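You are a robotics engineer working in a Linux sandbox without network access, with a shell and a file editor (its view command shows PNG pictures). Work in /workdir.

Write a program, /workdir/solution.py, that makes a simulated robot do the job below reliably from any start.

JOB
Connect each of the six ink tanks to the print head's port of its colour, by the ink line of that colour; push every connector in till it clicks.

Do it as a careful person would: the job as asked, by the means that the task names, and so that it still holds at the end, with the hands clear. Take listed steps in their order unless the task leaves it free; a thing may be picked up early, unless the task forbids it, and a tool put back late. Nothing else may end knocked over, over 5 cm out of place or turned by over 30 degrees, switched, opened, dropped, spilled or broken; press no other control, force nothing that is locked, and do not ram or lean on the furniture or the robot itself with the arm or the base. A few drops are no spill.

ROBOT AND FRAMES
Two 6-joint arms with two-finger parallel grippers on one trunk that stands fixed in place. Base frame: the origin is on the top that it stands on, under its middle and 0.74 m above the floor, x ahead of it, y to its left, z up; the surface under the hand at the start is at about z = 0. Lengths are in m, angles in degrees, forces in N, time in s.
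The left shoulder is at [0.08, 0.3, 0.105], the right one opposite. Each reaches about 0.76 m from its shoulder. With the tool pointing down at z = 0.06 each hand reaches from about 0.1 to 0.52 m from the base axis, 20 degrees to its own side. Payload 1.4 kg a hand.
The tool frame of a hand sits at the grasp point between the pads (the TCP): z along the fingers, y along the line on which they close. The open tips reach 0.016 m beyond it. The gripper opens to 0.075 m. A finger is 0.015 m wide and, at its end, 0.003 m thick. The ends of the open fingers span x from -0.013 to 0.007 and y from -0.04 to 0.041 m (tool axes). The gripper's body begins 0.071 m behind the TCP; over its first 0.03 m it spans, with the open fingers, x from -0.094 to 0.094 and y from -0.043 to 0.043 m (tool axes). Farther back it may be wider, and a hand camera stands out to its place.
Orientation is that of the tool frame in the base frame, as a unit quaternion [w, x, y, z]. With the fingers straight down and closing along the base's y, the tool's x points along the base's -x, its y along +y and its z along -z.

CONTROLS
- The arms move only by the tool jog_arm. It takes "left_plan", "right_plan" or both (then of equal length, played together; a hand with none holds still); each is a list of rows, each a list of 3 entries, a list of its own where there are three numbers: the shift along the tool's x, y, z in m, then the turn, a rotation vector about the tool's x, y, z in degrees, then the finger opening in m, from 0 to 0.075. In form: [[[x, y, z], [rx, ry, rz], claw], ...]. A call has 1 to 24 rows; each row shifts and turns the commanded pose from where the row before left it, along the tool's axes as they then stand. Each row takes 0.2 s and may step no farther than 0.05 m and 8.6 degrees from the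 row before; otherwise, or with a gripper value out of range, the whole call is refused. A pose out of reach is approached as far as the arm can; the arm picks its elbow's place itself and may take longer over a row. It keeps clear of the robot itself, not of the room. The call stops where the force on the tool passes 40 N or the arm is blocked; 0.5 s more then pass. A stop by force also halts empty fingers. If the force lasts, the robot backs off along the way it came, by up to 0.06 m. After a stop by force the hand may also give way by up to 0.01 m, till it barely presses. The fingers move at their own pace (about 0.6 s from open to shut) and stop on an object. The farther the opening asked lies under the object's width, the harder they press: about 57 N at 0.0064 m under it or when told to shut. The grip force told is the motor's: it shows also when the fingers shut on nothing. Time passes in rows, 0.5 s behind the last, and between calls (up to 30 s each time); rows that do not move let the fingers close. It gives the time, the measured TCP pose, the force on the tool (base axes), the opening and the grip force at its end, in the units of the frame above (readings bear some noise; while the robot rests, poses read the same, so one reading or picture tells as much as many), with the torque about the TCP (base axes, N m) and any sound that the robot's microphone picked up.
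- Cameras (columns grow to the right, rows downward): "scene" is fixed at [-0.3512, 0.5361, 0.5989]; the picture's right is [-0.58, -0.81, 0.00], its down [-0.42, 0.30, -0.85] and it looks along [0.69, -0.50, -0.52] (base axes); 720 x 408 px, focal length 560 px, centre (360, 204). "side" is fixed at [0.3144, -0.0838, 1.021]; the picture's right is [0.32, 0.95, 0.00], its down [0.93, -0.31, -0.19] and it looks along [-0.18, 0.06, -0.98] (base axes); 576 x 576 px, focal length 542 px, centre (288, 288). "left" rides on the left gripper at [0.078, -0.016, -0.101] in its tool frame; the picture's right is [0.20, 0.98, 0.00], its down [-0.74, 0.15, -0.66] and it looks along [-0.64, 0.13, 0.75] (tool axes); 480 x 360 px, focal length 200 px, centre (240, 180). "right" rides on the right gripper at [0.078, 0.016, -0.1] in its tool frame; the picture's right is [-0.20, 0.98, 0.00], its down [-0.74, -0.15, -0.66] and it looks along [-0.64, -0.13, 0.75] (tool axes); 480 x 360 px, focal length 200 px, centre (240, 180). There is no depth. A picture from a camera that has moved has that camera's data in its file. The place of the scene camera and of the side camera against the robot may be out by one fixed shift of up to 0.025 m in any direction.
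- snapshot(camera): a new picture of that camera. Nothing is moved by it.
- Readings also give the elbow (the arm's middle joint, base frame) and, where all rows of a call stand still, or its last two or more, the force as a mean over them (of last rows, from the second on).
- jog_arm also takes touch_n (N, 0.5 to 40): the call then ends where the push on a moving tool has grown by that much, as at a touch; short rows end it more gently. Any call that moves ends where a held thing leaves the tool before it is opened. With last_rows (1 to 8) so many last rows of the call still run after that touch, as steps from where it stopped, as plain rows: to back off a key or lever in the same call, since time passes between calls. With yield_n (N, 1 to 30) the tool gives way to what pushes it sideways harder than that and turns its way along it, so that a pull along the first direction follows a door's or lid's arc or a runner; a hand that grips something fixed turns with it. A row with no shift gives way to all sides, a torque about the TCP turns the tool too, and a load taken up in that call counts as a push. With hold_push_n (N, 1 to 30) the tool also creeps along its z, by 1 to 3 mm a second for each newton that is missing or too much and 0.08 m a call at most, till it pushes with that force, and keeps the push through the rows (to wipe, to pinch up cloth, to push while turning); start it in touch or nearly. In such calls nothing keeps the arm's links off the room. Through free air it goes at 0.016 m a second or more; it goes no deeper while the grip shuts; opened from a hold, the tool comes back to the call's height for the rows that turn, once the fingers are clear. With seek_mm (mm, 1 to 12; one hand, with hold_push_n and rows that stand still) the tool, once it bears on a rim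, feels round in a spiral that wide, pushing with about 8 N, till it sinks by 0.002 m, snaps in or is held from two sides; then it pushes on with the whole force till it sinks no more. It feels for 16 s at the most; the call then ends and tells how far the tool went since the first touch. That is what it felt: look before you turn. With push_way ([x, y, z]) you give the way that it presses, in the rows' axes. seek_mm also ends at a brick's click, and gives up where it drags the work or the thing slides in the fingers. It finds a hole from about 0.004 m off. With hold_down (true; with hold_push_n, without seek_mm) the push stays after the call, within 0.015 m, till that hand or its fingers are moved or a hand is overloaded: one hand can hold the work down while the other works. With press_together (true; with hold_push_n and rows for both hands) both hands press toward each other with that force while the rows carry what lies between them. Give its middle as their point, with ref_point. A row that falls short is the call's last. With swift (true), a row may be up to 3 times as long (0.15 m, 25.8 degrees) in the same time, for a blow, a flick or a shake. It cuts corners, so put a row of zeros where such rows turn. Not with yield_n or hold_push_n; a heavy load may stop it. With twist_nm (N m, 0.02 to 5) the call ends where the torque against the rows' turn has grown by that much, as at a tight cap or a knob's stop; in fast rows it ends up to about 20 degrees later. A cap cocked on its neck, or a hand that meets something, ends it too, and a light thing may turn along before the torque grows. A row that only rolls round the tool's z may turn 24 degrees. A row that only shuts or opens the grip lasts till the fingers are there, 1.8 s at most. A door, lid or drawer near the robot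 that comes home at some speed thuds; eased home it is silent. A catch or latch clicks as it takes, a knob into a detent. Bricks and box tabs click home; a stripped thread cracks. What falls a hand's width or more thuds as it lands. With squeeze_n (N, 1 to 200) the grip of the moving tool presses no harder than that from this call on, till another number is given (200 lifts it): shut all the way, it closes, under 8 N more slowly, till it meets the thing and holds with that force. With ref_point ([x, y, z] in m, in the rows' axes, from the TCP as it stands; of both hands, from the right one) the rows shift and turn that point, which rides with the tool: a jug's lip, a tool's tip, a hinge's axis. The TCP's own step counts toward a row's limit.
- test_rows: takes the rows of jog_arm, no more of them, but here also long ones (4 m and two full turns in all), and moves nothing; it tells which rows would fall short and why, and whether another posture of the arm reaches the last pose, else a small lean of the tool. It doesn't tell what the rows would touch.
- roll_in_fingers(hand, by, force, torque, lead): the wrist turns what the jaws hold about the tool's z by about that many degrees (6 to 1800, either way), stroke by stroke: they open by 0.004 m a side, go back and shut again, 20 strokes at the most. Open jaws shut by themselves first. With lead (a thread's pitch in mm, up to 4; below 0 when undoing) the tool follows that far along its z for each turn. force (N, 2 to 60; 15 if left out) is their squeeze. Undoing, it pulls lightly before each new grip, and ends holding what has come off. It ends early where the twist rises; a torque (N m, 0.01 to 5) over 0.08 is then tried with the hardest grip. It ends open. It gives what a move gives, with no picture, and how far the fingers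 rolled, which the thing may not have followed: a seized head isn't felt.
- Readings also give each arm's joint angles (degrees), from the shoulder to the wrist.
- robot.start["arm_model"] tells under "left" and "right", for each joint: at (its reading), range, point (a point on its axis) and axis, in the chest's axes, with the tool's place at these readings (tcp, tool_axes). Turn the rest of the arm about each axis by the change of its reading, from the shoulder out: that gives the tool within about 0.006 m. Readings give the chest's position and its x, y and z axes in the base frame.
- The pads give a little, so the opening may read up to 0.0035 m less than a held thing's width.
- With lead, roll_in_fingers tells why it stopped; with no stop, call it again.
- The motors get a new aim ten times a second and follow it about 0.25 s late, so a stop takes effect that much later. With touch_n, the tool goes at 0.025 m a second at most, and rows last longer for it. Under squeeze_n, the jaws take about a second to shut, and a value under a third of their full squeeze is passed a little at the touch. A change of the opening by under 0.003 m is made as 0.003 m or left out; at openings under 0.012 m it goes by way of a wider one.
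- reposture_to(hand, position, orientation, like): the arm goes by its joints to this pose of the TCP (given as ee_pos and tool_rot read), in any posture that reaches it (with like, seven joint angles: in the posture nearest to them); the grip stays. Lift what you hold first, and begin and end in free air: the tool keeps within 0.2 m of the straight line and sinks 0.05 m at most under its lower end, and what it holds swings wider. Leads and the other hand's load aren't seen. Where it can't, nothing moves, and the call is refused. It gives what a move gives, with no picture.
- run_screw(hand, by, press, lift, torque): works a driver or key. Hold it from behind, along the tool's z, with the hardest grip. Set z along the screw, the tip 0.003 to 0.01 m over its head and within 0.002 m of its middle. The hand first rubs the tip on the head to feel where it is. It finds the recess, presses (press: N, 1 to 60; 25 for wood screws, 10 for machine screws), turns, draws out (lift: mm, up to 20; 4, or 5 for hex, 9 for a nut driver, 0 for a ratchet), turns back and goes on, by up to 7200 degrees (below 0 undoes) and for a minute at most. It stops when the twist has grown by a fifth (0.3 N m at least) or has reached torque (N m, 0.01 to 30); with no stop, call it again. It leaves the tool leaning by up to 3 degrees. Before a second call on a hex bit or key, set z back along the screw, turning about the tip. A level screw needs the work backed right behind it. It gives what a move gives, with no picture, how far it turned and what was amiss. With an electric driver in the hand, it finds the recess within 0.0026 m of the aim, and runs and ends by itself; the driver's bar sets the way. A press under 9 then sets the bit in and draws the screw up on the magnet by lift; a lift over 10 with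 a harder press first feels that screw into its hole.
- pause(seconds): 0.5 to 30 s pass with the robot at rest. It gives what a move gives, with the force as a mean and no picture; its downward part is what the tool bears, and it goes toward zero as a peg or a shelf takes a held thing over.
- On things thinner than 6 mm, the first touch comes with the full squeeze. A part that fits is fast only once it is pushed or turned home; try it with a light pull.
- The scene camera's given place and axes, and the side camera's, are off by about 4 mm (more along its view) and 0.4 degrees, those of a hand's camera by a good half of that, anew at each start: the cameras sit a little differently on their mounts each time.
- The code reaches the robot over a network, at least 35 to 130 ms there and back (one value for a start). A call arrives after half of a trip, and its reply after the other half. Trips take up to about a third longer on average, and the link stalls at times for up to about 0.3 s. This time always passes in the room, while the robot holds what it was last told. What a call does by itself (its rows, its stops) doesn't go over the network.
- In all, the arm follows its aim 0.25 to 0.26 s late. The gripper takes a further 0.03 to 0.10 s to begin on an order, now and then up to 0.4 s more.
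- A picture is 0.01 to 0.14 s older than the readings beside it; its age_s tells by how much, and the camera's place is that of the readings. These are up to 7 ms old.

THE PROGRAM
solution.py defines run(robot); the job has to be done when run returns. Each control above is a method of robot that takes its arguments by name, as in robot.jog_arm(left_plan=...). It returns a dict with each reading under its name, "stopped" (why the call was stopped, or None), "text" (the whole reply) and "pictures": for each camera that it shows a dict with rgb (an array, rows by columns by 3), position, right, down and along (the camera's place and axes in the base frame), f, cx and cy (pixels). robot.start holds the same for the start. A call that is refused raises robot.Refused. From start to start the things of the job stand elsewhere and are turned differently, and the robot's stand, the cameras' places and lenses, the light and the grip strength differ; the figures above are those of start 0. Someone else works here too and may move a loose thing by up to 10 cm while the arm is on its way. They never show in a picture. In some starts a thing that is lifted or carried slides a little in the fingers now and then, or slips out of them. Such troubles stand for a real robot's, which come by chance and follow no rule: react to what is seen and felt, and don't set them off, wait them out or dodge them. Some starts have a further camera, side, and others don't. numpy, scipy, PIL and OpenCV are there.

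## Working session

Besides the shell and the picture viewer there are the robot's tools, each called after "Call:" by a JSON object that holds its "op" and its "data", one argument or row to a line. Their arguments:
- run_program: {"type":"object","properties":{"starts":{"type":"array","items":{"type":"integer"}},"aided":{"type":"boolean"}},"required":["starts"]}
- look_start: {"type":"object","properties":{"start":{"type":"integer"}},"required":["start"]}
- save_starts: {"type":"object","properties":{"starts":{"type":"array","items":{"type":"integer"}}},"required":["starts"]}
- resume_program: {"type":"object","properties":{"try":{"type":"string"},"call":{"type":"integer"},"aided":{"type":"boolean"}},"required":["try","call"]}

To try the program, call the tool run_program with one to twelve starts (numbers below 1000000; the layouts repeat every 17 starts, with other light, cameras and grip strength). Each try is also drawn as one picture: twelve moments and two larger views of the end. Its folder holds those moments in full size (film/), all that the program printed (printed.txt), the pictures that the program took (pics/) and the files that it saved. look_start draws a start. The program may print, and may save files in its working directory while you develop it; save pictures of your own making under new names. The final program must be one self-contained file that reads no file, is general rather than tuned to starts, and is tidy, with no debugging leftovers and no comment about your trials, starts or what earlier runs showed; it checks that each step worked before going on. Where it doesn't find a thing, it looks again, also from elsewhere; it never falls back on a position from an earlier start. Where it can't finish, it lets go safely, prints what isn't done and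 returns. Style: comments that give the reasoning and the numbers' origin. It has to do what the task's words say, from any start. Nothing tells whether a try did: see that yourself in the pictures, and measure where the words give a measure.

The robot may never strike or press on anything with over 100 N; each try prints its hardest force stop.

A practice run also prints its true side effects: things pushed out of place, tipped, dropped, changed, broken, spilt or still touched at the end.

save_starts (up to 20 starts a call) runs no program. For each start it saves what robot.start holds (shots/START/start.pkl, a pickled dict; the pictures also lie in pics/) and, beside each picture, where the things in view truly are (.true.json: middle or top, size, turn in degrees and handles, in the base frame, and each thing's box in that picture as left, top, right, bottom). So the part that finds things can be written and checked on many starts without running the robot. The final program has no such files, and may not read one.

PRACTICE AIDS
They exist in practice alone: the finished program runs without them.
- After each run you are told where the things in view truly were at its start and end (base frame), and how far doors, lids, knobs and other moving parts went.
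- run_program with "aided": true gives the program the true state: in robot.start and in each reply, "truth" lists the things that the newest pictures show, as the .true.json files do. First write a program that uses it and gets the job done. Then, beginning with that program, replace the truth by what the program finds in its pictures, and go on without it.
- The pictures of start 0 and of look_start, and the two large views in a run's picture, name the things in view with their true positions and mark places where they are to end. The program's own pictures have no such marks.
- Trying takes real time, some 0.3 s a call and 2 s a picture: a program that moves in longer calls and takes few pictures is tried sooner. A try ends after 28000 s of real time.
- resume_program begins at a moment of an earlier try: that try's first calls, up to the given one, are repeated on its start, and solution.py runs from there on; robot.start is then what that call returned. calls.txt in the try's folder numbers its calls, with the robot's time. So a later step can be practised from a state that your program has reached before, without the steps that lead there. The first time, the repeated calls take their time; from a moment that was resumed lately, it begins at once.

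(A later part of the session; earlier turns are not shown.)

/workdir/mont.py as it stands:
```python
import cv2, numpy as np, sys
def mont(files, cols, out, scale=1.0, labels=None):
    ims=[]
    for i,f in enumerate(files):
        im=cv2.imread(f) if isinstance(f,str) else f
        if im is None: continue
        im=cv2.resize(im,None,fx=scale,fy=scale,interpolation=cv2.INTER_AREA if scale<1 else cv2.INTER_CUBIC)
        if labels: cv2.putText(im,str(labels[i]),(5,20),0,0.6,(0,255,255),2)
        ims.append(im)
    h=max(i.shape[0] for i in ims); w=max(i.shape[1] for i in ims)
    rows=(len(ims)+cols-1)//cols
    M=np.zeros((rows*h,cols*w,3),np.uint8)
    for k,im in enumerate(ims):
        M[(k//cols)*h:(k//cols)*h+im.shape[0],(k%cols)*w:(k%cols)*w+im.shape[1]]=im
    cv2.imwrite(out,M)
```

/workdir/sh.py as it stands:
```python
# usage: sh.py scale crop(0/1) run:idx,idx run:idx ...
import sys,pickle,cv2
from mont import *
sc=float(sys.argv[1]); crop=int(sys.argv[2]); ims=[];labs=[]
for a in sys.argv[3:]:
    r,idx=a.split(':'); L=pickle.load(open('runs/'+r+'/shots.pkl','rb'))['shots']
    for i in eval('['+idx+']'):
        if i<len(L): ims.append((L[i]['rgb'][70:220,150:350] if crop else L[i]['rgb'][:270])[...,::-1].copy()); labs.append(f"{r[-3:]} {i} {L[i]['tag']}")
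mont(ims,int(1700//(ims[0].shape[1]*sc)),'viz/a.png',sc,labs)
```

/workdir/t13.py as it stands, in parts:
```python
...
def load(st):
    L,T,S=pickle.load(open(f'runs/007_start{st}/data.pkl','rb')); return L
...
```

View /workdir/viz/a.png

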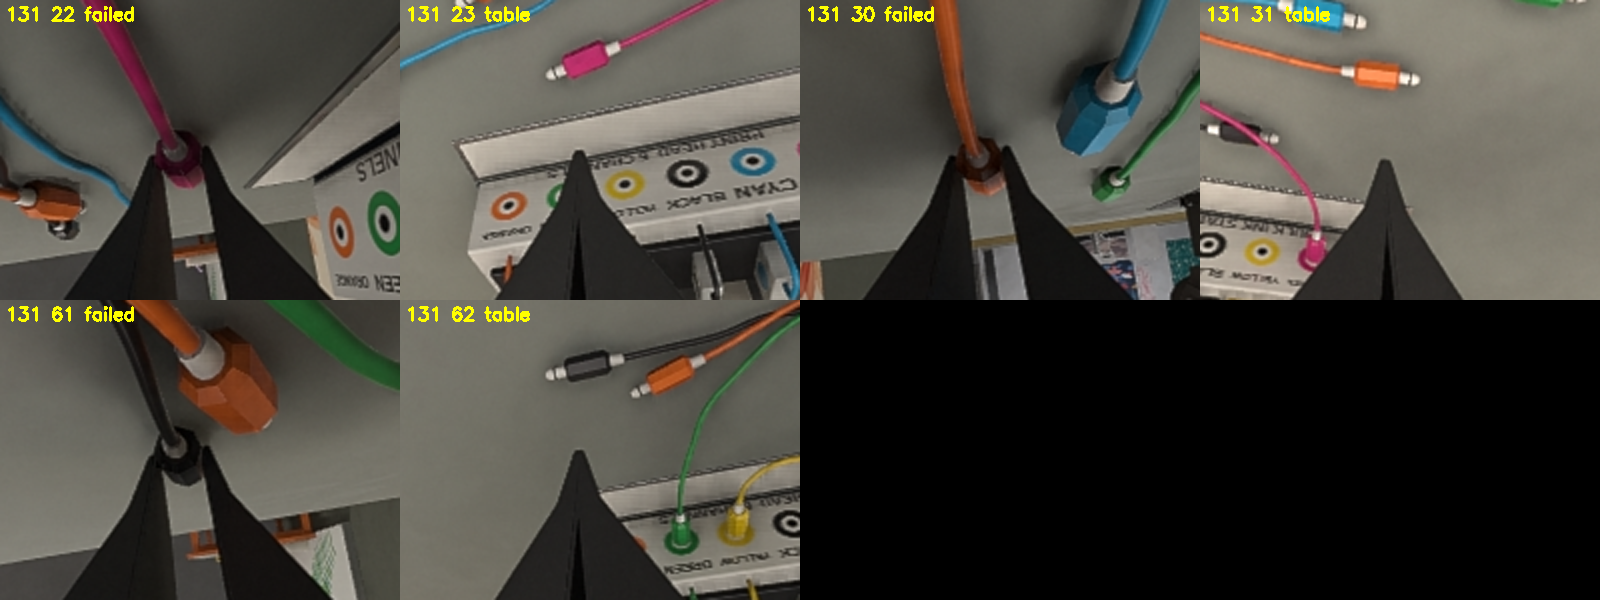

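```bash
cd /workdir && for d in runs/01[1267]_*; do echo $d $(grep '   grip' $d/dev.txt | awk '{printf "%.1f ", $2*1000}'); done | cut -c6-200
```

```text
011_start1 13.8 14.0 14.0 13.8 14.0 13.8 14.3 14.0 14.3 13.8 13.8 14.0 15.0 14.0 14.0 13.8 14.0 14.7 14.5
011_start12 13.9 14.6 13.9 14.1 13.7 13.7 14.6 13.7 13.9 13.7 13.7
011_start13 14.3 14.0 14.3 15.0 14.0 14.3 14.3 14.0 14.0 14.0 14.7 14.3 15.0 14.0 14.0 14.0 14.3 15.0
011_start3 13.8 13.9 13.8 11.7 13.7 14.3 13.8 13.9 13.9 14.7 13.7 13.9 14.7 13.8 13.9 13.7 13.9 13.9 13.9 13.9 13.9 13.9 13.9 13.8
011_start4 14.1 14.4 14.7 13.8 13.8 14.1 14.7 13.8 13.8 14.1 14.1 14.7 14.7 15.0
011_start6 14.0 13.8 14.0 14.6 13.8 13.8 13.8 13.7 14.4 14.4 13.8 14.0 14.6 13.7 14.7 14.0 14.6 13.8
012_start1 13.8 13.8 13.8 13.8 13.8 14.0 14.5 14.0 14.0 14.7 14.3 14.0 14.0 13.8 14.0
012_start10 14.3 14.0 14.2 14.6 14.6 14.4 14.2 13.8 14.2 14.2 14.2 14.0 13.8 0.0 13.9 14.0 13.9 14.0 13.9 14.0 14.0 13.9 14.2 14.0 14.0 14.0 14.0 14.9 14.2 14.4
012_start12 13.9 14.6 13.9 14.6 14.6 13.9 13.9 13.9 13.9 13.9 13.7 2.7 13.9
012_start14 13.8 13.8 13.8 13.7 14.4 14.0 14.0 14.4 13.8 14.0 13.7 14.2 14.2
012_start3 13.8 13.8 14.1 14.5 14.1 13.9 14.3 13.9 14.4 13.9 13.7 14.3 13.9 13.7 1.8 14.3 14.3
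012_start6 13.8 15.0 13.8 13.9 13.8 13.9 14.0 14.0 14.2 14.0 14.0 13.8 14.2 14.2 14.0
016_start102 13.9 13.9 14.2 14.2 14.2 13.9 13.9 13.9 13.9 13.9 13.9 13.9 13.9 13.9 14.2 13.9
016_start104 13.7 14.5 13.8 13.9 13.9 13.8 14.5 14.1 14.4 14.0 13.7 13.8 0.9 13.9 13.7
016_start106 14.1 14.4 13.8 14.4 14.1 13.8 13.8 14.4 14.1 14.4 13.8 14.1 14.1 13.8
016_start107 13.9 14.1 14.1 13.9 14.3 13.7 14.3 13.9 14.3 13.9 14.3 13.9 14.1 13.7 3.4 1.7 14.3 14.4 14.3
016_start109 13.7 14.4 13.7 14.8 14.0 13.7 13.7 14.0 13.7 13.7 14.0 14.0 13.7 14.0 13.7
016_start110 13.9 14.5 13.9 14.5 13.9 13.6 14.1 14.1 14.1 13.9 13.6 13.6 13.9 13.9 14.3 13.6
016_start111 14.0 14.2 14.3 14.2 14.8 14.3 14.2 14.0 14.2 14.2 14.0 14.2 14.0 14.0 14.2 14.2 14.0
016_start112 14.3 15.0 14.2 15.0 14.0 14.2 14.3 14.2 14.2 14.2 14.0 14.2 14.0 14.2 14.2
016_start113 13.6 13.6 14.7 14.0 13.6 13.6 13.6 14.0 14.3 13.6 14.0 14.0 13.6 14.0 13.6
016_start115 14.4 14.0 14.4 14.4 14.0 13.6 14.6 14.0 13.6 14.6 14.0 13.6 14.0 14.0 14.0 14.0 14.0
016_start117 13.8 14.4 13.8 13.8 13.8 13.8 13.8 14.0 14.0 14.0 13.7 13.9 13.8
016_start118 13.9 14.2 13.9 13.9 13.9 14.2 14.2 13.9 13.9 14.4 14.6 13.9 13.9 13.9 13.9
017_start120 13.8 13.8 13.8 13.8 14.6 13.8 13.8 13.8 14.5 13.9 13.8 14.1 14.3 13.8
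017_start121 13.7 13.7 14.4 13.7 14.0 14.0 14.0 13.7 13.7 14.0 13.7 14.8 13.7 0.7 1.4 14.0 13.7
017_start122 13.7 14.2 13.8 14.5 13.8 13.8 14.2 14.5 14.0 13.7 13.9 13.9 14.0 13.9 14.5
017_start124 14.0 14.0 14.3 14.3 14.0 14.3 14.6 14.6 14.3 14.0 14.0 14.0 14.6 14.3
017_start125 13.8 13.9 13.9 13.8 14.5 13.8 14.5 14.3 13.8 13.9 14.1 14.5 14.3
017_start127 13.7 13.7 14.0 13.7 14.5 13.8 14.5 13.9 13.7 13.7 14.2 14.0 13.8
017_start128 13.7 14.1 14.4 14.1 14.1 14.8 14.4 13.7 14.1 14.1 14.1 14.1 14.1 14.1 14.1 14.1
017_start129 13.9 14.3 14.6 13.6 13.9 14.6 14.3 14.3 14.3 14.3 13.9 1.9 13.9
017_start130 13.7 13.7 13.7 13.7 14.0 1.7 13.7 14.0 13.7 13.7 13.7 13.7 4.5 14.0 13.7 14.3 13.7
017_start131 14.0 15.2 15.2 14.0 15.2 15.2 14.0 14.0 14.0 14.0 15.2 14.4 14.0 15.2 15.2 14.0 14.0 15.2 14.4 14.4
017_start133 14.1 14.4 14.1 14.1 14.1 14.4 14.1 14.1 15.2 15.2 15.2 14.1 14.1 15.2 14.1 15.2 14.8 14.1
017_start134 14.3 14.0 13.8 14.9 15.1 14.6 13.8 14.6 14.3 14.0 14.0 14.0 14.3
```

```bash
cd /workdir && python3 - <<'E'
import pickle
for r in ('121','129','130','120'):
    L=pickle.load(open(f'runs/017_start{r}/shots.pkl','rb'))['shots']
    print(r,[i for i,s in enumerate(L) if s['tag']=='failed'])
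E
python3 lg.py runs/017_start121 runs/017_start129 runs/017_start120 | grep -v "OK$" | cut -c1-260
```

```text
121 [73]
129 []
130 [41, 69, 72, 82]
120 [49]
== runs/017_start121
boxes [0.430 0.115 -0.001 0.429 -0.214 -0.002] 12 loose 0 [-3.3 -0.9 -2.6] [3.9 2.1 -0.6]
yellow 1 move rank 0.0 cost 4.1 [0.196 -0.273] -97 ('r', ([0., 0.])) (([0.32 , -0.303]), -75) tg 0.0 t 542 # 58 |sT 14.8 d0.2 d0.3 g14.0 ~5 ~2 d-0.4
cyan 0 move rank 0.0 cost 4.3 [0.239 0.116] 89 ('l', ([180., 0.])) (([0.32 , 0.266]), 75) tg 0.0 t 625 # 65 |sT 11.2 d-0.1 d0.8 g14.8 ~2 ~4 d1.2
green 1 pull rank 0.0 cost 12.0 [0.131 -0.323] -95 tg 0.0 t 717 # 72
pull green [0.131 -0.323 0.007] ('left', ([180., 40.]), ([0.140, -0.240, 0.002]), 86, ([0.058, 0.093, 0.])) d0.7 d5.1S g0.7
green 1 pull rank 1.0 cost 14.5 [0.141 -0.337] -95 tg 0.0 t 734 # 74
pull green [0.141 -0.337 0.007] ('left', ([180., 40.]), ([0.149, -0.234, 0.002]), 92, ([0.048, 0.098, 0.])) d-1.4 d5.1S g1.4 ~9
green 1 move rank 0.0 cost 3.6 [0.175 -0.222] -69 ('r', ([0., 0.])) (([0.24 , -0.252]), -60) tg 0.0 t 769 # 76 |sT 1.9 d-0.3 d0.1 g14.0 ~3 ~2 d0.2
seat 0c -1.0/.89 0m 1.0/.89 0y 0.0/.91 0b 1.0/.89 0o 0.0/.90 0g 0.0/.87 1m 0.0/.85 1c -1.0/.87 1b 0.0/.86 1y -1.0/.90 1g 0.0/.80 1o 0.0/.86 <end t 880.5>
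== runs/017_start129
boxes [0.429 0.068 0.011 0.433 -0.261 0.012] 12 loose 0 [1. -0.2 -0.3] [2.9 1.9 -0.8]
yellow 1 pull rank 0.0 cost 12.0 [0.162 -0.305] -104 tg 0.0 t 699 # 66
pull yellow [0.162 -0.305 0.007] ('right', ([0., 0.]), ([0.175, -0.249, 0.002]), 79, ([0.070, 0.084, 0.])) d1.1 d1.7S g1.9 ~5
seat 0c -2.0/.88 0m -1.0/.88 0y 1.0/.92 0b 1.0/.91 0o -1.0/.93 0g 0.0/.85 1m -1.0/.91 1c 0.0/.91 1b 1.0/.90 1y -1.0/.94 1g 0.0/.87 1o -1.0/.91 <end t 815.2>
== runs/017_start120
boxes [0.432 0.172 0.016 0.437 -0.157 0.017] 12 loose 0 [-0.1 0. 0.9] [1.6 -0.3 -1.8]
black 1 plug rank 0.4 cost 1.0 [0.262 -0.285] -92 ('l', ([0., 43.])) tg 0.0 t 460 # 48 |sT 9.5 d26.3S d29.2S
yellow 0 move rank 0.0 cost 4.1 [0.168 0.185] 88 ('l', ([180., 0.])) (([0.24 , 0.305]), 75) tg 0.0 t 612 # 60 |sT 7.7 d-0.1 d-1. g13.9 ~1 ~3 d0.2
yellow 1 move rank 0.0 cost 5.3 [0.165 -0.193] -104 ('r', ([180., -15.])) (([0.2 , -0.163]), 0) tg 0.0 t 730 # 69 |sT 0.9 d1.1 d1.3 g14.1 ~3 ~2 d2.2
seat 0c -3.0/.86 0m -1.0/.88 0y -1.0/.92 0b 1.0/.87 0o 0.0/.90 0g -1.0/.80 1m -1.0/.86 1c -1.0/.89 1b -1.0/.74 1y 1.0/.90 1g 1.0/.85 1o -1.0/.89 <end t 893.8>
```

```bash
cd /workdir && python3 sh.py 1.1 0 017_start130:40,41,68,69,71,72,81,82 017_start120:48,49 017_start121:72,73
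```

```text
(no output)
```

View /workdir/viz/a.png

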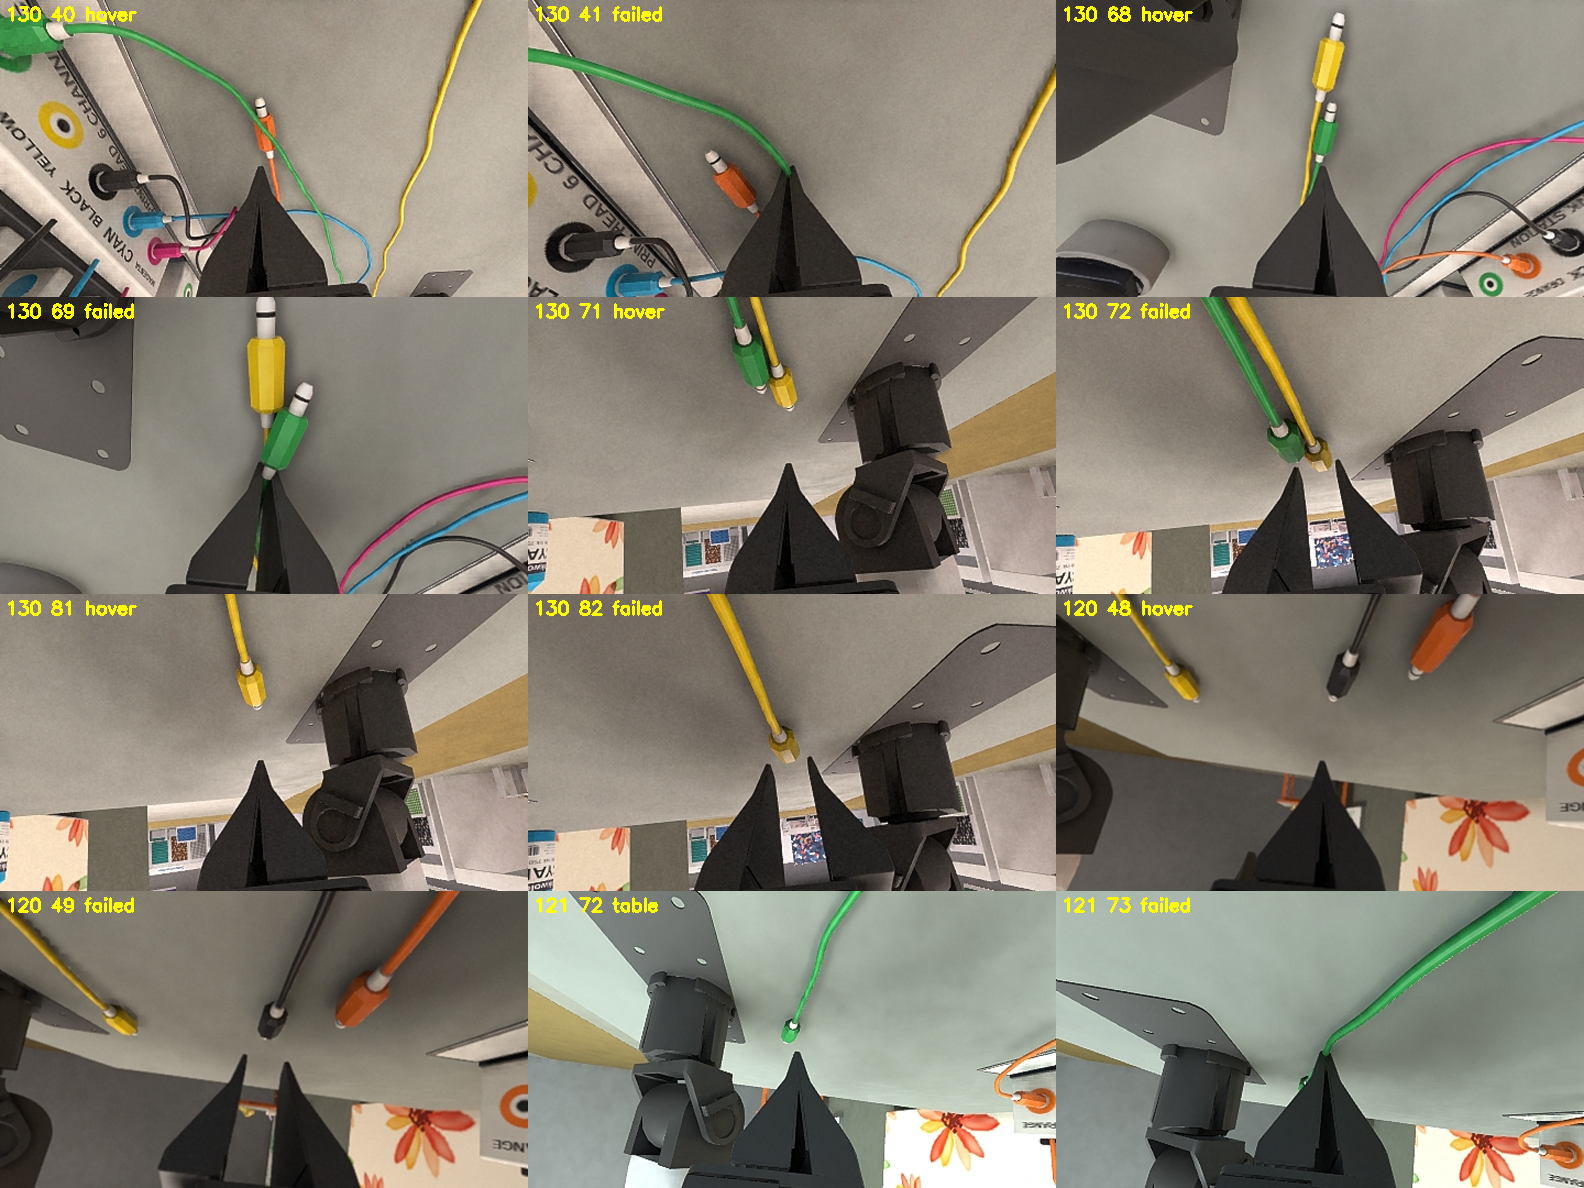

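```bash
cd /workdir && grep -n -A12 "choose black 1 plug rank 0.4" runs/017_start120/dev.txt | cut -c1-250; grep -n -A8 "choose yellow 0 move rank 1.0" runs/017_start130/dev.txt | cut -c1-250;  grep -n -A8 "choose yellow 0 move rank 1.4" runs/017_start130/dev.txt | cut -c1-250; cat src/50_motion.py
```

```text
133: choose black 1 plug rank 0.4 cost 1.0 [ 0.2629 -0.2857] -92 ('l', array([ 0., 43.])) None tg 0.0 t 460 # 48
134-   sight True [ 0.266  -0.2768] -93 [0.9  0.73] moved 9.5
135-   down [-0.2 -1.  26.3] stopped in row 2 (left hand): the force on the tool changed by as much
136-   down [-0.9  0.4 29.2] stopped in row 6 (left hand): the force on the tool changed by as much
137- choose orange 1 plug rank 0.4 cost 1.6 [ 0.3051 -0.2369] -85 ('r', array([16., 43.])) None tg 0.0 t 504 # 51
138-   sight True [ 0.3048 -0.2409] -87 [0.94 0.71] moved 4.0
139-   down [ 0.1 -0.  -0.5] 
140-   down [-0.1 -0.1  0.1] 
141-   grip 0.0138
142-   lag 3
143-   lag 3
144-   held [-2.8  0.8 17.3] tilt 44.3 c 0.57 rings 5 bias [-0.4  0.4  0.1] place [-35.8   0.7  35.4] w 0.0138
145-   lag 3
234: choose yellow 0 move rank 1.0 cost 9.8 [0.161  0.2865] 110 ('r', array([ 0., 40.])) (array([0.26  , 0.2865]), 60) tg 0.0 t 866 # 81
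235-   sight True [0.1604 0.2826] 107 [0.92 0.73] moved 3.9
236-   down [ 0.2 -0.6 -0.2] 
237-   down [-0.2 -0.3 16.2] 
238- choose yellow 0 move rank 2.0 cost 10.9 [0.1669 0.2811] 106 ('l', array([165., -15.])) (array([0.3   , 0.3411]), 90) tg 0.0 t 909 # 84
239-   sight True [0.165  0.2788] 106 [0.89 0.62] moved 3.0
240-   down [ 0.8  0.3 -0.3] 
241-   down [-0.1  0.5  0.1] 
242-   grip 0.0143
203: choose yellow 0 move rank 1.4 cost 7.0 [0.1665 0.2872] 109 ('r', array([ 0., 40.])) (array([0.26  , 0.2872]), 60) tg 0.0 t 734 # 71
204-   sight True [0.1639 0.2857] 109 [0.92 0.64] moved 3.0
205-   down [-0.1  1.  22.9] stopped in row 3 (right hand): the force on the tool changed by as muc
206-   down [-0.2 -0.4 12.2] 
207- choose green 0 move rank 3.6 cost 7.2 [0.1878 0.2638] 103 ('l', array([180., -15.])) (array([0.26  , 0.2638]), 45) tg 1.0 t 775 # 74
208-   sight True [0.1859 0.262 ] 104 [0.87 0.61] moved 2.6
209-   down [-0.1 -0.8  0.6] 
210-   down [-0.9  0.5  0.2] 
211-   grip 0.014
# --------------------------------------------------------------------------- moving a hand

# Balls that cover a hand, in tool axes: x, y, z, radius. The fingers' come in mirrored pairs
# and move outward with the opening.
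FINGER_BALLS = np.array([[-0.003, 0.001, 0.008, 0.008], [-0.012, 0.004, -0.020, 0.016], [-0.048, 0.012, -0.046, 0.014],
                         [-0.086, 0.016, -0.068, 0.015], [-0.005, 0.014, -0.062, 0.018]])
BODY_BALLS = np.array([[-0.044, 0.0, -0.108, 0.052], [-0.044, 0.0, -0.166, 0.045], [0.025, 0.0, -0.110, 0.015]])
CAMERA_RADIUS, LINK_RADIUS, POST_RADIUS, SHOULDER_RADIUS = 0.02, 0.042, 0.05, 0.055
MOTOR_OUT, MOTOR_RADIUS = 0.066, 0.039  # the wrist's yaw motor stands out along its axis
# The boxes seen from the side, as steps: how far behind the front each begins, its top, and
# whether it is only on the tanks' side. Bases, the head's pipes, tanks, caps and bottles, the head's board.
STEPS = [(0.0, 0.087, False), (0.008, 0.135, False), (0.008, 0.205, True), (0.04, 0.24, True), (0.08, 0.24, False)]
HOSE_TOP = 0.045  # plugged hoses leave their ports at 0.04 m and sag from there
MOST_LAG = 0.018  # the soft wrist gives 0.003 to 0.005 m a newton, so this tells a pull of about 5 N


class Hand:
    """Moves one arm. Poses here are true ones; the reading errors are put in and taken out."""

    def __init__(self, cell, name):
        self.cell, self.name, self.side = cell, name, SIDE[name]
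        self.arm = cell.rig.arms[name]
        self.chain = self.arm.chain
        self.opening = cell.reply[name + "_width"]
        self.towing = False  # whether a line is in the fingers
        self.rest = np.array([0.20, self.side * 0.50, 0.18]), tool_rot(self.side * np.radians(45), np.radians(10))
        self.rest_balls = self.balls(self.chain.joints(*self.rest), 0.075)

    def reading(self, key):
        return self.cell.reply[f"{self.name}_{key}"]

    def read_q(self):
        return self.chain.joints(*read_pose(self.cell.reply, self.name))

    def q(self):
        return self.arm.true_joints(self.read_q())

    def pose(self):
        return self.chain.pose(self.q())

    def look(self):
        reply = self.cell.robot.snapshot(camera=self.name)
        note_truth(reply)  #dev
        return Shot(self.arm, reply["pictures"][self.name], self.reading("width"))

    # ---- room

    def balls(self, q, opening):
        """Centres and radii of the balls round the hand (first) and round the two long links."""
        points, axes, pos, rot = self.chain.links(q)
        fingers = FINGER_BALLS + [0, opening / 2, 0, 0]
        local = np.vstack([fingers, fingers * [1, -1, 1, 1], BODY_BALLS, np.r_[self.arm.mount_pos, CAMERA_RADIUS]])
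        hand = pos[..., None, :] + local[:, :3] @ np.swapaxes(rot, -1, -2)
        motor = points[..., 4:5, :] - MOTOR_OUT * axes[..., 4:5, :]
        share = np.linspace(0, 1, 5)[:, None]
        links = [points[..., i:i + 1, :] * (1 - share) + points[..., i + 1:i + 2, :] * share for i in (2, 1)]
        return np.concatenate([hand, motor] + links, -2), np.r_[local[:, 3], MOTOR_RADIUS, np.full(10, LINK_RADIUS)]

    def box_gaps(self, points):
        rig = self.cell.rig
        ahead, gaps = rig.before_fronts(points), np.inf
        aside = -np.inf if rig.tanks is None else (rig.boxes[:, 1].mean() - points[..., 1]) * (1 - 2 * rig.tanks) + 0.02
        for back, top, tanks_only in STEPS:
            beyond = np.stack(np.broadcast_arrays(ahead + back, points[..., 2] - top, aside if tanks_only else -np.inf))
            gaps = np.minimum(gaps, np.linalg.norm(np.maximum(beyond, 0), axis=0))
        return gaps

    def room(self, q, opening, floor=True):
        """The least gap to the boxes, the robot and (with floor) the lines."""
        centres, radii = self.balls(q, opening)
        gaps = np.minimum(self.box_gaps(centres), np.hypot(centres[..., 0], centres[..., 1]) - POST_RADIUS)
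        if floor:
            gaps = np.minimum(gaps, centres[..., 2] - HOSE_TOP)
        others, other_radii = self.cell.other(self).rest_balls  # only one arm works at a time
        apart = np.linalg.norm(centres[..., None, :] - others, axis=-1) - other_radii
        gaps = np.minimum(gaps, apart.min(-1) - 0.01) - radii
        hand, own = centres[..., :-10, :], centres[..., -5:, :]
        own = np.concatenate([own, np.broadcast_to(self.chain.base + 0.035 * UP, own[..., :1, :].shape)], -2)
        apart = np.linalg.norm(hand[..., None, :] - own[..., None, :, :], axis=-1).min(-1)
        return np.minimum(gaps.min(-1), (apart - SHOULDER_RADIUS - radii[:-10]).min(-1))

    def can_stand(self, pos, rot, opening, gap=0.005, floor=True):
        """Whether poses leave this gap, and of each joint's range a degree per millimetre of it."""
        q = self.chain.joints(pos, rot)
        return (self.chain.slack(q) > np.radians(1000 * gap)) & (self.room(q, opening, floor) > gap)

    # ---- motion

    def jog(self, rows, **options):
        """Send rows, a call's worth at a time; returns why it stopped, or None."""
        for first in range(0, len(rows), 24):
            self.cell.reply = self.cell.robot.jog_arm(**{self.name + "_plan": rows[first:first + 24]}, **options)
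            if self.cell.reply["stopped"] and not options: log('   STOP', self.cell.reply["stopped"][:120], extras(self.cell.reply))  #dev
            if self.cell.reply["stopped"]:
                break
        return self.cell.reply["stopped"]

    def rows(self, poses, step=0.04):
        """Rows that lead the command through these poses, counted from the first of them."""
        rows = []
        for (pos, rot), (next_pos, next_rot) in zip(poses, poses[1:]):
            swing = rotvec_of(rot.T @ next_rot)
            count = int(np.ceil(max(np.linalg.norm(next_pos - pos) / step, np.degrees(np.linalg.norm(swing)) / 8, 1)))
            for i in range(count):
                shift = (rot @ turn(swing * i / count)).T @ (next_pos - pos) / count
                rows.append([shift.tolist(), np.degrees(swing / count).tolist(), float(self.opening)])
        return rows

    def tow(self, rows):
        """Send rows a few centimetres at a time, and take them all back where the line catches on something."""
        pos, rot = read_pose(self.cell.reply, self.name)
        sent, way = 0, 0.0
        lags = []  #dev
        for count, (shift, swing, _) in enumerate(rows, 1):
            pos, rot = pos + rot @ shift, rot @ turn(np.radians(swing))
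            way += np.linalg.norm(shift) + 0.0005 * np.linalg.norm(swing)
            if way > 0.018 or count == len(rows):
                stopped = self.jog(rows[sent:count])
                sent, way = count, 0.0
                lags.append(round(1e3 * np.linalg.norm(self.reading("ee_pos") - pos)))  #dev
                if stopped or np.linalg.norm(self.reading("ee_pos") - pos) > MOST_LAG:
                    log('   SNAG', lags, self.reading('ft_force')); keep(self.look(), 'snag')  #dev
                    back = [[(-turn(-np.radians(swing)) @ shift).tolist(), np.negative(swing).tolist(), opening]
                            for shift, swing, opening in rows[:sent][::-1]]
                    self.jog([] if stopped else back)
                    return "caught"
        log('   lag', max(lags))  #dev
        return None

    def follow(self, true_qs, step=0.04, **options):
        """Through these joint angles; returns why it stopped, or None."""
        poses = [read_pose(self.cell.reply, self.name)] + [self.chain.pose(self.arm.read_joints(q)) for q in true_qs]
        if self.towing and len(true_qs) > 1:
            return self.tow(self.rows(poses, 0.02))
        return self.jog(self.rows(poses, step), **options)

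    def line(self, pos, rot, step=0.03, **options):
        """Straight to a pose close by; the caller knows that the way is free."""
        return self.follow([self.chain.joints(pos, rot)], step, **options)

    def miss(self, pos, rot):
        """How far the hand is from a pose; a degree counts as half a millimetre."""
        at, turned = self.pose()
        return np.linalg.norm(at - pos) + np.degrees(np.linalg.norm(rotvec_of(turned.T @ rot))) * 0.0005

    def at_work(self):
        return self.miss(*self.rest) > 0.03

    def settle(self, pos, rot, within=0.0015, tries=3):
        """Friction leaves the arm a millimetre or two short; ask for the rest again."""
        for _ in range(tries):
            if self.miss(pos, rot) < within or self.line(pos, rot):
                break

    def grip(self, opening, **options):
        self.opening = opening
        self.jog([[[0, 0, 0], [0, 0, 0], float(opening)]], **options)

    def route(self, goal, allowed=None):
        """Joint angles along a free way to the goal: direct, or by a few turning points."""
        start = self.q()
        opening = max(self.opening, self.reading("width"))
        least = min(0.012, self.room(start, opening) - 0.002, self.room(goal, opening) - 0.002)

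        def leg(a, b):
            qs = np.linspace(a, b, int(np.abs(b - a).max() / np.radians(4)) + 2)
            free = (self.room(qs, opening) > least).all()
            return list(qs[1:]) if free and (allowed is None or allowed(*self.chain.pose(qs))) else None

        def backed_off(q):
            pos, rot = self.chain.pose(q)
            qs = self.chain.joints(pos + [[-0.02, 0, 0.02], [-0.05, 0, 0.03], [0, 0, 0.06], [-0.08, 0, 0.08]], rot)
            return [[]] + [[q] for q in qs[self.chain.slack(qs) > 0]]

        middle = (start + goal) / 2
        tucked = [[np.r_[middle[0], np.radians([lean, 105 - lean, 60]), middle[4:]]] for lean in (0, -25)]
        ways = [a + via + b for via in [[]] + tucked for a in backed_off(start) for b in backed_off(goal)]
        places, rots = self.chain.pose(np.linspace(start, goal, 6))
        for rise in (0.0, 0.02):  # with the tool on a straight line
            straight = self.chain.joints(np.linspace(places[0], places[-1], 6) + rise * UP, rots)[1:-1]
            ways += [list(straight)] if self.chain.slack(straight).min() > 0 else []
        ways = [[start] + way + [goal] for way in ways]
        for way in sorted(ways, key=lambda way: np.abs(np.diff(way, axis=0)).max(1).sum() + 0.1 * len(way)):
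            path = []
            for a, b in zip(way, way[1:]):
                part = leg(a, b)
                if part is None:
                    break
                path += part
            else:
                return path
        return None

    def travel(self, pos, rot, allowed=None):
        """Go to a pose in free air, after the other arm has made room; False where that fails."""
        other = self.cell.other(self)
        if other.at_work() and not other.go(*other.rest):
            return False
        return self.go(pos, rot, allowed)

    def go(self, pos, rot, allowed=None):
        goal = self.chain.joints(pos, rot)
        path = self.route(goal, allowed) if self.chain.slack(goal) > 0 else None
        if path is None or self.follow(path) or self.miss(pos, rot) > 0.04:
            log('   go failed', self.name, pos, np.degrees(yaw_tilt(rot)).round(), 'no path' if path is None else '')  #dev
            return False
        self.settle(pos, rot, 0.004, 2)
        return True


class Cell:
    """The robot with its two hands and what it knows of the ports."""

    def __init__(self, robot):
        self.robot, self.reply = robot, robot.start
        self.rig = Rig(robot.start)
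        self.hands = {name: Hand(self, name) for name in SIDE}

    def other(self, hand):
        return self.hands["right" if hand.name == "left" else "left"]
```

```bash
cd /workdir && awk '/choose black 0 plug/,/PLUGGED/' runs/017_start128/dev.txt | grep -v "lag" | cut -c1-170; awk '/choose yellow 1 plug rank 1.1/,/spare/' runs/017_start128/dev.txt | grep -v lag | cut -c1-170; python3 sh.py 2 1 017_start128:36,37,38,39,40,78,79,80,81
```

```text
 choose black 0 plug rank 0.0 cost 0.8 [0.3031 0.286 ] 83 ('l', array([-8., 43.])) None tg 0.0 t 298 # 35
   sight True [0.3021 0.2913] 79 [0.81 0.5 ] moved 5.4
   down [-0.3  1.5  0.3] 
   down [ 0.3 -0.7  0.5] 
   grip 0.0141
   held [ 2.7 -5.5 22.2] tilt 40.8 c 0.62 rings 7 bias [-0.2 -0.8  0. ] place [-36.5  -5.   28.9] w 0.0141
   held [ 1.7 -3.3 22.6] tilt 39.0 c 0.56 rings 6 bias [-0.   0.2  0.4] place [-12.5   2.4   3.4] w 0.0141
   lined [-6.1 -0.5  0.5]
   press [9.  0.  0.5] 0.0 -> [ 6.   0.  -0.9] yt [ 1.  40.8] F [-4.2, 0.9, -1.0] 
   entered [ 6.   0.  -0.9]
   press [ 7.5  0.  -0.3] 4.0 -> [ 6.3 -0.8 -0.9] yt [ 1.1 41.1] F [-4.4, 1.5, -0.8] 
   press [ 7.8  0.  -0.3] 8.0 -> [ 7.  -0.1 -1.4] yt [ 1.1 41.5] F [-9.9, 2.7, -8.2] 
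   press [ 8.5  0.  -0.3] 11.0 -> [ 9.6 -0.7 -2. ] yt [ 1.  42.2] F [-9.4, 2.7, -13.9] 
   press [11.1  0.  -0.3] 14.0 -> [10.8 -0.5 -2. ] yt [ 1.  41.8] F [-14.6, 3.6, -16.0] 
   press [12.3  0.  -0.3] 17.0 -> [12.5  0.1 -2.4] yt [ 1.3 42.1] F [-20.6, 2.7, -14.5] 
   press [14.   0.  -0.3] 19.0 -> [13.  -0.1 -2.3] yt [ 1.  42.1] F [-22.9, 3.2, -7.8] 
   press [14.5  0.  -0.3] 22.0 -> [13.  -0.3 -2.7] yt [ 1.  41.8] F [-27.7, 5.6, -1.9] 
   press [14.5  0.  -0.3] 25.0 -> [13.2 -0.1 -2.5] yt [ 1.2 41.7] F [-25.6, 2.4, 1.2] 
   press [14.7  0.  -0.3] 28.0 -> [13.1 -0.3 -2.8] yt [ 1.3 41.6] F [-30.3, 3.7, 10.4] 
   press [13.1  0.  -0.3] 0.0 -> [12.1 -2.8 -3.3] yt [ 0.7 40.8] F [8.7, -3.3, -7.1] 
   press [13.6 -2.8 -2.5] 11.0 -> [13.1 -1.  -3.5] yt [ 1.2 42. ] F [-14.2, 5.8, -11.0] 
   press [14.6 -2.8 -2.5] 14.0 -> [13.3 -0.6 -3.7] yt [ 1.2 41.7] F [-22.1, 6.3, -8.4] 
   press [14.8 -2.8 -2.5] 17.0 -> [13.4 -0.6 -3.3] yt [ 1.5 41.8] F [-21.0, 5.3, -13.5] 
   press [14.9 -2.8 -2.5] 19.0 -> [13.4 -0.2 -4.1] yt [ 1.5 41.6] F [-27.6, 6.2, -7.3] 
   press [14.9 -2.8 -2.5] 22.0 -> [13.4 -0.4 -4. ] yt [ 1.7 41.7] F [-26.3, 4.0, 2.8] 
   press [14.9 -2.8 -2.5] 25.0 -> [14.  -0.4 -4. ] yt [ 1.6 41.7] F [-32.2, 5.7, 2.8] 
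   press [15.5 -2.8 -2.5] 28.0 -> [14.7 -0.5 -4.6] yt [ 1.7 41.3] F [-31.5, 5.5, 6.3] 
   press [14.7 -2.8 -2.5] 0.0 -> [13.7 -2.1 -4.8] yt [ 1.1 40.9] F [8.3, -4.6, -6.9] 
   press [ 7.7 -2.1 -4.8] -0.0 -> [13.  -4.  -4.5] yt [ 0.9 42.2] F [11.3, -0.9, -12.8] 
   press [ 7.  -4.  -4.5] -3.0 -> [11.6 -5.2 -4.2] yt [ 1.  42.3] F [11.7, 3.1, -13.9] 
   press [ 5.6 -5.2 -4.2] -6.0 -> [-24.5  -1.3 -22.5] yt [-0.6 34. ] F [-3.2, 3.6, -1.6] 
   press [-16.   0.   0.] 0.0 -> [-17.5   0.5   0.1] yt [ 0.7 40.4] F [2.9, -1.6, 0.0] 
   held [ 2.2 -1.2 22.1] tilt 39.3 c 0.30 rings 6 bias [0.1 0.8 0.1] place [-15.8   1.9   4.2] w 0.0141
   lined [-6.4  0.3  0.4]
   press [9.  0.  0.5] 0.0 -> [ 6.9  1.8 -3.5] yt [ 0.8 40.3] F [-4.1, 0.8, -1.1] 
   entered [ 6.9  1.8 -3.5]
   press [ 8.3  1.8 -1.1] 4.0 -> [ 8.4  1.5 -3.1] yt [ 0.7 40.9] F [-1.4, -1.6, 1.4] 
   press [ 9.9  1.8 -1.1] 8.0 -> [11.6  1.5 -3.2] yt [ 0.7 41.6] F [-11.6, 3.7, -7.2] 
   press [13.1  1.8 -1.1] 11.0 -> [12.6  1.9 -3.4] yt [ 0.7 41.2] F [-14.4, 4.4, -8.2] 
   press [14.1  1.8 -1.1] 14.0 -> [12.9  2.5 -4.1] yt [ 1.  41.2] F [-23.9, 5.1, -2.2] 
   press [14.4  1.8 -1.1] 17.0 -> [13.4  2.4 -4. ] yt [ 1.1 41.5] F [-28.2, 5.9, -3.2] 
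   press [14.9  1.8 -1.1] 19.0 -> [13.6  2.7 -4.2] yt [ 1.1 41.7] F [-28.7, 4.8, 1.6] 
   press [15.1  1.8 -1.1] 22.0 -> [14.4  2.5 -4.1] yt [ 1.1 41.8] F [-30.2, 5.1, 1.7] 
   press [15.9  1.8 -1.1] 25.0 -> [15.2  2.4 -4.4] yt [ 1.2 41.3] F [-33.6, 5.0, 6.4] 
   STOP stopped in row 2 (left hand): the force on the tool passed its limit at 41 N (the readings are from after the stop); the {'stops so far': '1, the hardest at 41 N'
   press [16.7  1.8 -1.1] 28.0 -> [15.7  1.7 -5.9] yt [ 0.9 40.3] F [2.4, -3.0, -3.1] 
   press [15.2  1.8 -1.1] 0.0 -> [16.1  1.  -4.4] yt [ 0.8 40.7] F [10.3, -4.3, -12.0] 
   press [17.6  1.  -3.6] 11.0 -> [17.4  2.  -5.3] yt [ 1.  41.5] F [-17.3, 4.0, -5.9] snap
   press [17.4  1.  -3.6] 0.0 -> [16.3  0.  -5.4] yt [ 0.7 40.9] F [2.2, -1.1, -2.1] 
 PLUGGED black 0 t 411.5
 choose yellow 1 plug rank 1.1 cost 1.0 [ 0.1368 -0.1361] -107 ('l', array([ 0., 43.])) None tg 0.0 t 814 # 77
   sight True [ 0.1363 -0.146 ] -109 [0.97 0.74] moved 9.9
   down [-0.9 -0.1  1.1] 
   down [1.  0.2 0.5] 
   grip 0.0141
   held [-2.7  0.1 15.2] tilt 41.9 c 0.48 rings 8 bias [-1.2 -0.1  0. ] place [-39.   -2.5  38.2] w 0.0141
   held [-2.2 -0.  15.2] tilt 43.6 c 0.46 rings 7 bias [-0.6  0.8 -0.7] place [-14.6   3.7  -3.5] w 0.0141
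   lined [-8.3 -0.4  0.9]
   press [9.  0.  0.5] 0.0 -> [8.3 1.4 7.1] yt [ 0.7 43.7] F [-4.5, 7.7, -1.7] 
   entered [8.3 1.4 7.1]
   press [9.7 1.4 5.1] 4.0 -> [8.6 1.9 4.9] yt [ 0.7 46.5] F [-0.2, -7.3, -0.1] 
   press [10.1  1.4  5.1] 8.0 -> [8.8 3.3 9. ] yt [ 0.7 46.9] F [-13.0, 10.7, -3.0] 
   press [10.3  1.4  5.1] 11.0 -> [9.4 4.  8.9] yt [ 1. 47.] F [-16.8, 11.8, -1.5] 
   press [10.9  1.4  5.1] 14.0 -> [9.8 4.3 9. ] yt [ 0.9 47. ] F [-20.2, 10.9, -2.5] 
   press [11.3  1.4  5.1] 17.0 -> [10.2  5.   9. ] yt [ 1.1 47. ] F [-24.9, 11.8, -2.4] 
   press [11.7  1.4  5.1] 19.0 -> [10.5  5.5  9. ] yt [ 1.3 47.3] F [-25.7, 11.9, -3.4] 
   press [12.   1.4  5.1] 22.0 -> [10.5  5.8  9.5] yt [ 1.6 47.4] F [-30.6, 12.9, -2.5] 
   press [12.   1.4  5.1] 25.0 -> [10.9  6.8  9.3] yt [ 1.7 47.9] F [-35.0, 12.3, -1.4] 
   STOP stopped in row 3 (left hand): the force on the tool passed its limit at 40 N (the readings are from after the stop); the {'stops so far': '2, the hardest at 41 N'
   press [12.4  1.4  5.1] 28.0 -> [ 8.3 14.1  1.5] yt [-0.  44.7] F [2.0, -7.4, 0.2] 
   press [10.9  1.4  5.1] 0.0 -> [9.  6.  2.9] yt [ 0.7 47.2] F [-1.4, -1.3, 0.8] 
   press [10.5  6.   3.7] 11.0 -> [10.1  7.6  3. ] yt [ 1.2 47.8] F [-19.3, 11.6, -4.3] 
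   press [11.6  6.   3.7] 14.0 -> [10.7  7.6  3.8] yt [ 1.4 47.8] F [-18.5, -1.9, -1.0] 
   press [12.2  6.   3.7] 17.0 -> [10.4  8.4  3.8] yt [ 1.5 47.7] F [-24.0, 8.7, -4.1] 
   press [11.9  6.   3.7] 19.0 -> [11.   9.2  3.4] yt [ 1.4 47.8] F [-27.7, 12.8, -4.4] 
   press [12.5  6.   3.7] 22.0 -> [11.6 10.   3.7] yt [ 1.3 47.9] F [-32.4, 12.9, -3.4] 
   STOP stopped in row 7 (left hand): the force on the tool passed its limit at 40 N (the readings are from after the stop); the {'stops so far': '3, the hardest at 41 N'
   press [13.1  6.   3.7] 25.0 -> [ 8.5 16.  -4.1] yt [-0.1 45.2] F [2.1, -4.3, -0.4] 
   press [11.6  6.   3.7] 0.0 -> [9.2 6.9 5.6] yt [ 0.5 47.2] F [-7.2, 10.4, -1.7] 
   press [3.2 6.9 5.6] -0.0 -> [8.5 5.9 9.2] yt [ 1.2 48.5] F [3.3, -6.8, -0.5] 
   press [2.5 5.9 9.2] -3.0 -> [ 4.5  3.  14. ] yt [ 0.8 47.9] F [-2.8, 8.0, -0.7] 
   press [-16.   0.   0.] 0.0 -> [-6.  -2.3  8.4] yt [ 1.8 49.8] F [1.7, -1.9, 0.7] 
   held [-0.5 -0.  15.4] tilt 50.2 c 0.53 rings 6 bias [ 0.2  0.9 -0.4] place [-13.4   1.    3. ] w 0.0141
   lined [-4.8 -1.2  0.3]
   press [9.  0.  0.5] 0.0 -> [8.3 2.6 1.6] yt [ 1.1 50. ] F [-4.4, 6.7, -0.9] 
   entered [8.3 2.6 1.6]
   press [9.7 2.6 0.5] 4.0 -> [ 8.6  3.3 -0.4] yt [ 1.2 50.2] F [-2.1, -9.5, 0.9] 
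   press [10.1  2.6  0.5] 8.0 -> [ 8.4  3.8 -1. ] yt [ 1.1 49.6] F [-12.3, 9.1, -2.3] 
   press [9.9 2.6 0.5] 11.0 -> [ 8.7  4.1 -0.7] yt [ 1.2 49.9] F [-13.7, 9.2, -3.2] 
   press [10.2  2.6  0.5] 14.0 -> [ 9.   5.  -0.6] yt [ 1.6 49.7] F [-18.2, 10.2, -4.1] 
   press [10.5  2.6  0.5] 17.0 -> [ 9.3  5.8 -0.8] yt [ 1.8 50. ] F [-22.1, 8.9, -1.8] 
   press [10.8  2.6  0.5] 19.0 -> [ 9.4  6.2 -0.2] yt [ 1.8 50.1] F [-25.0, 11.2, -3.6] 
   press [10.9  2.6  0.5] 22.0 -> [10.3  7.1 -0.3] yt [ 1.9 49.9] F [-30.7, 12.2, -2.7] 
   press [11.8  2.6  0.5] 25.0 -> [10.1  7.5 -0.1] yt [ 2.2 50.1] F [-31.8, 11.9, -4.2] 
   press [11.6  2.6  0.5] 28.0 -> [10.5  8.  -0. ] yt [ 2.3 50.2] F [-36.3, 13.4, -2.2] 
   press [10.5  2.6  0.5] 0.0 -> [ 7.7  4.7 -1.3] yt [ 0.8 49.5] F [-3.8, 7.4, -0.4] 
   press [ 9.2  4.7 -0.5] 11.0 -> [ 8.6  6.7 -1.7] yt [ 1.5 50. ] F [-14.0, 9.5, -3.5] 
   press [10.1  4.7 -0.5] 14.0 -> [ 9.3  7.8 -1.6] yt [ 1.5 49.7] F [-17.4, 9.2, -3.3] 
   press [10.8  4.7 -0.5] 17.0 -> [ 9.5  8.1 -1.6] yt [ 1.7 50. ] F [-22.8, 10.8, -2.5] 
   press [11.   4.7 -0.5] 19.0 -> [ 9.7  8.7 -1.5] yt [ 1.9 50.2] F [-25.8, 11.6, -2.4] 
   press [11.2  4.7 -0.5] 22.0 -> [ 9.9  8.9 -1.1] yt [ 1.8 50.1] F [-28.1, 11.0, -3.0] 
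   press [11.4  4.7 -0.5] 25.0 -> [10.3  9.8 -1. ] yt [ 1.8 50.3] F [-32.6, 12.2, -2.5] 
   STOP stopped in row 2 (left hand): the force on the tool passed its limit at 40 N (the readings are from after the stop); the {'stops so far': '4, the hardest at 41 N'
   press [11.8  4.7 -0.5] 28.0 -> [ 7.8 15.  -8.1] yt [ 0.4 47.3] F [0.6, -6.5, 0.4] 
   press [10.3  4.7 -0.5] 0.0 -> [8.7 7.7 1. ] yt [ 1. 50.] F [-6.7, 8.3, -2.3] 
   press [2.7 7.7 1. ] -0.0 -> [7.7 7.3 4.8] yt [ 1.6 51.9] F [2.6, -6.7, -0.6] 
   press [1.7 7.3 4.8] -3.0 -> [2.6 5.6 7.8] yt [ 0.9 50.4] F [-2.5, 7.2, -2.0] 
   press [-16.   0.   0.] 0.0 -> [-6.7 -1.3  7.2] yt [ 1.7 52.5] F [0.3, -1.7, 1.0] 
   spare (np.float64(0.6175988927093546), array([ 0.3   , -0.1662,  0.0075]), np.float64(0.0))
```

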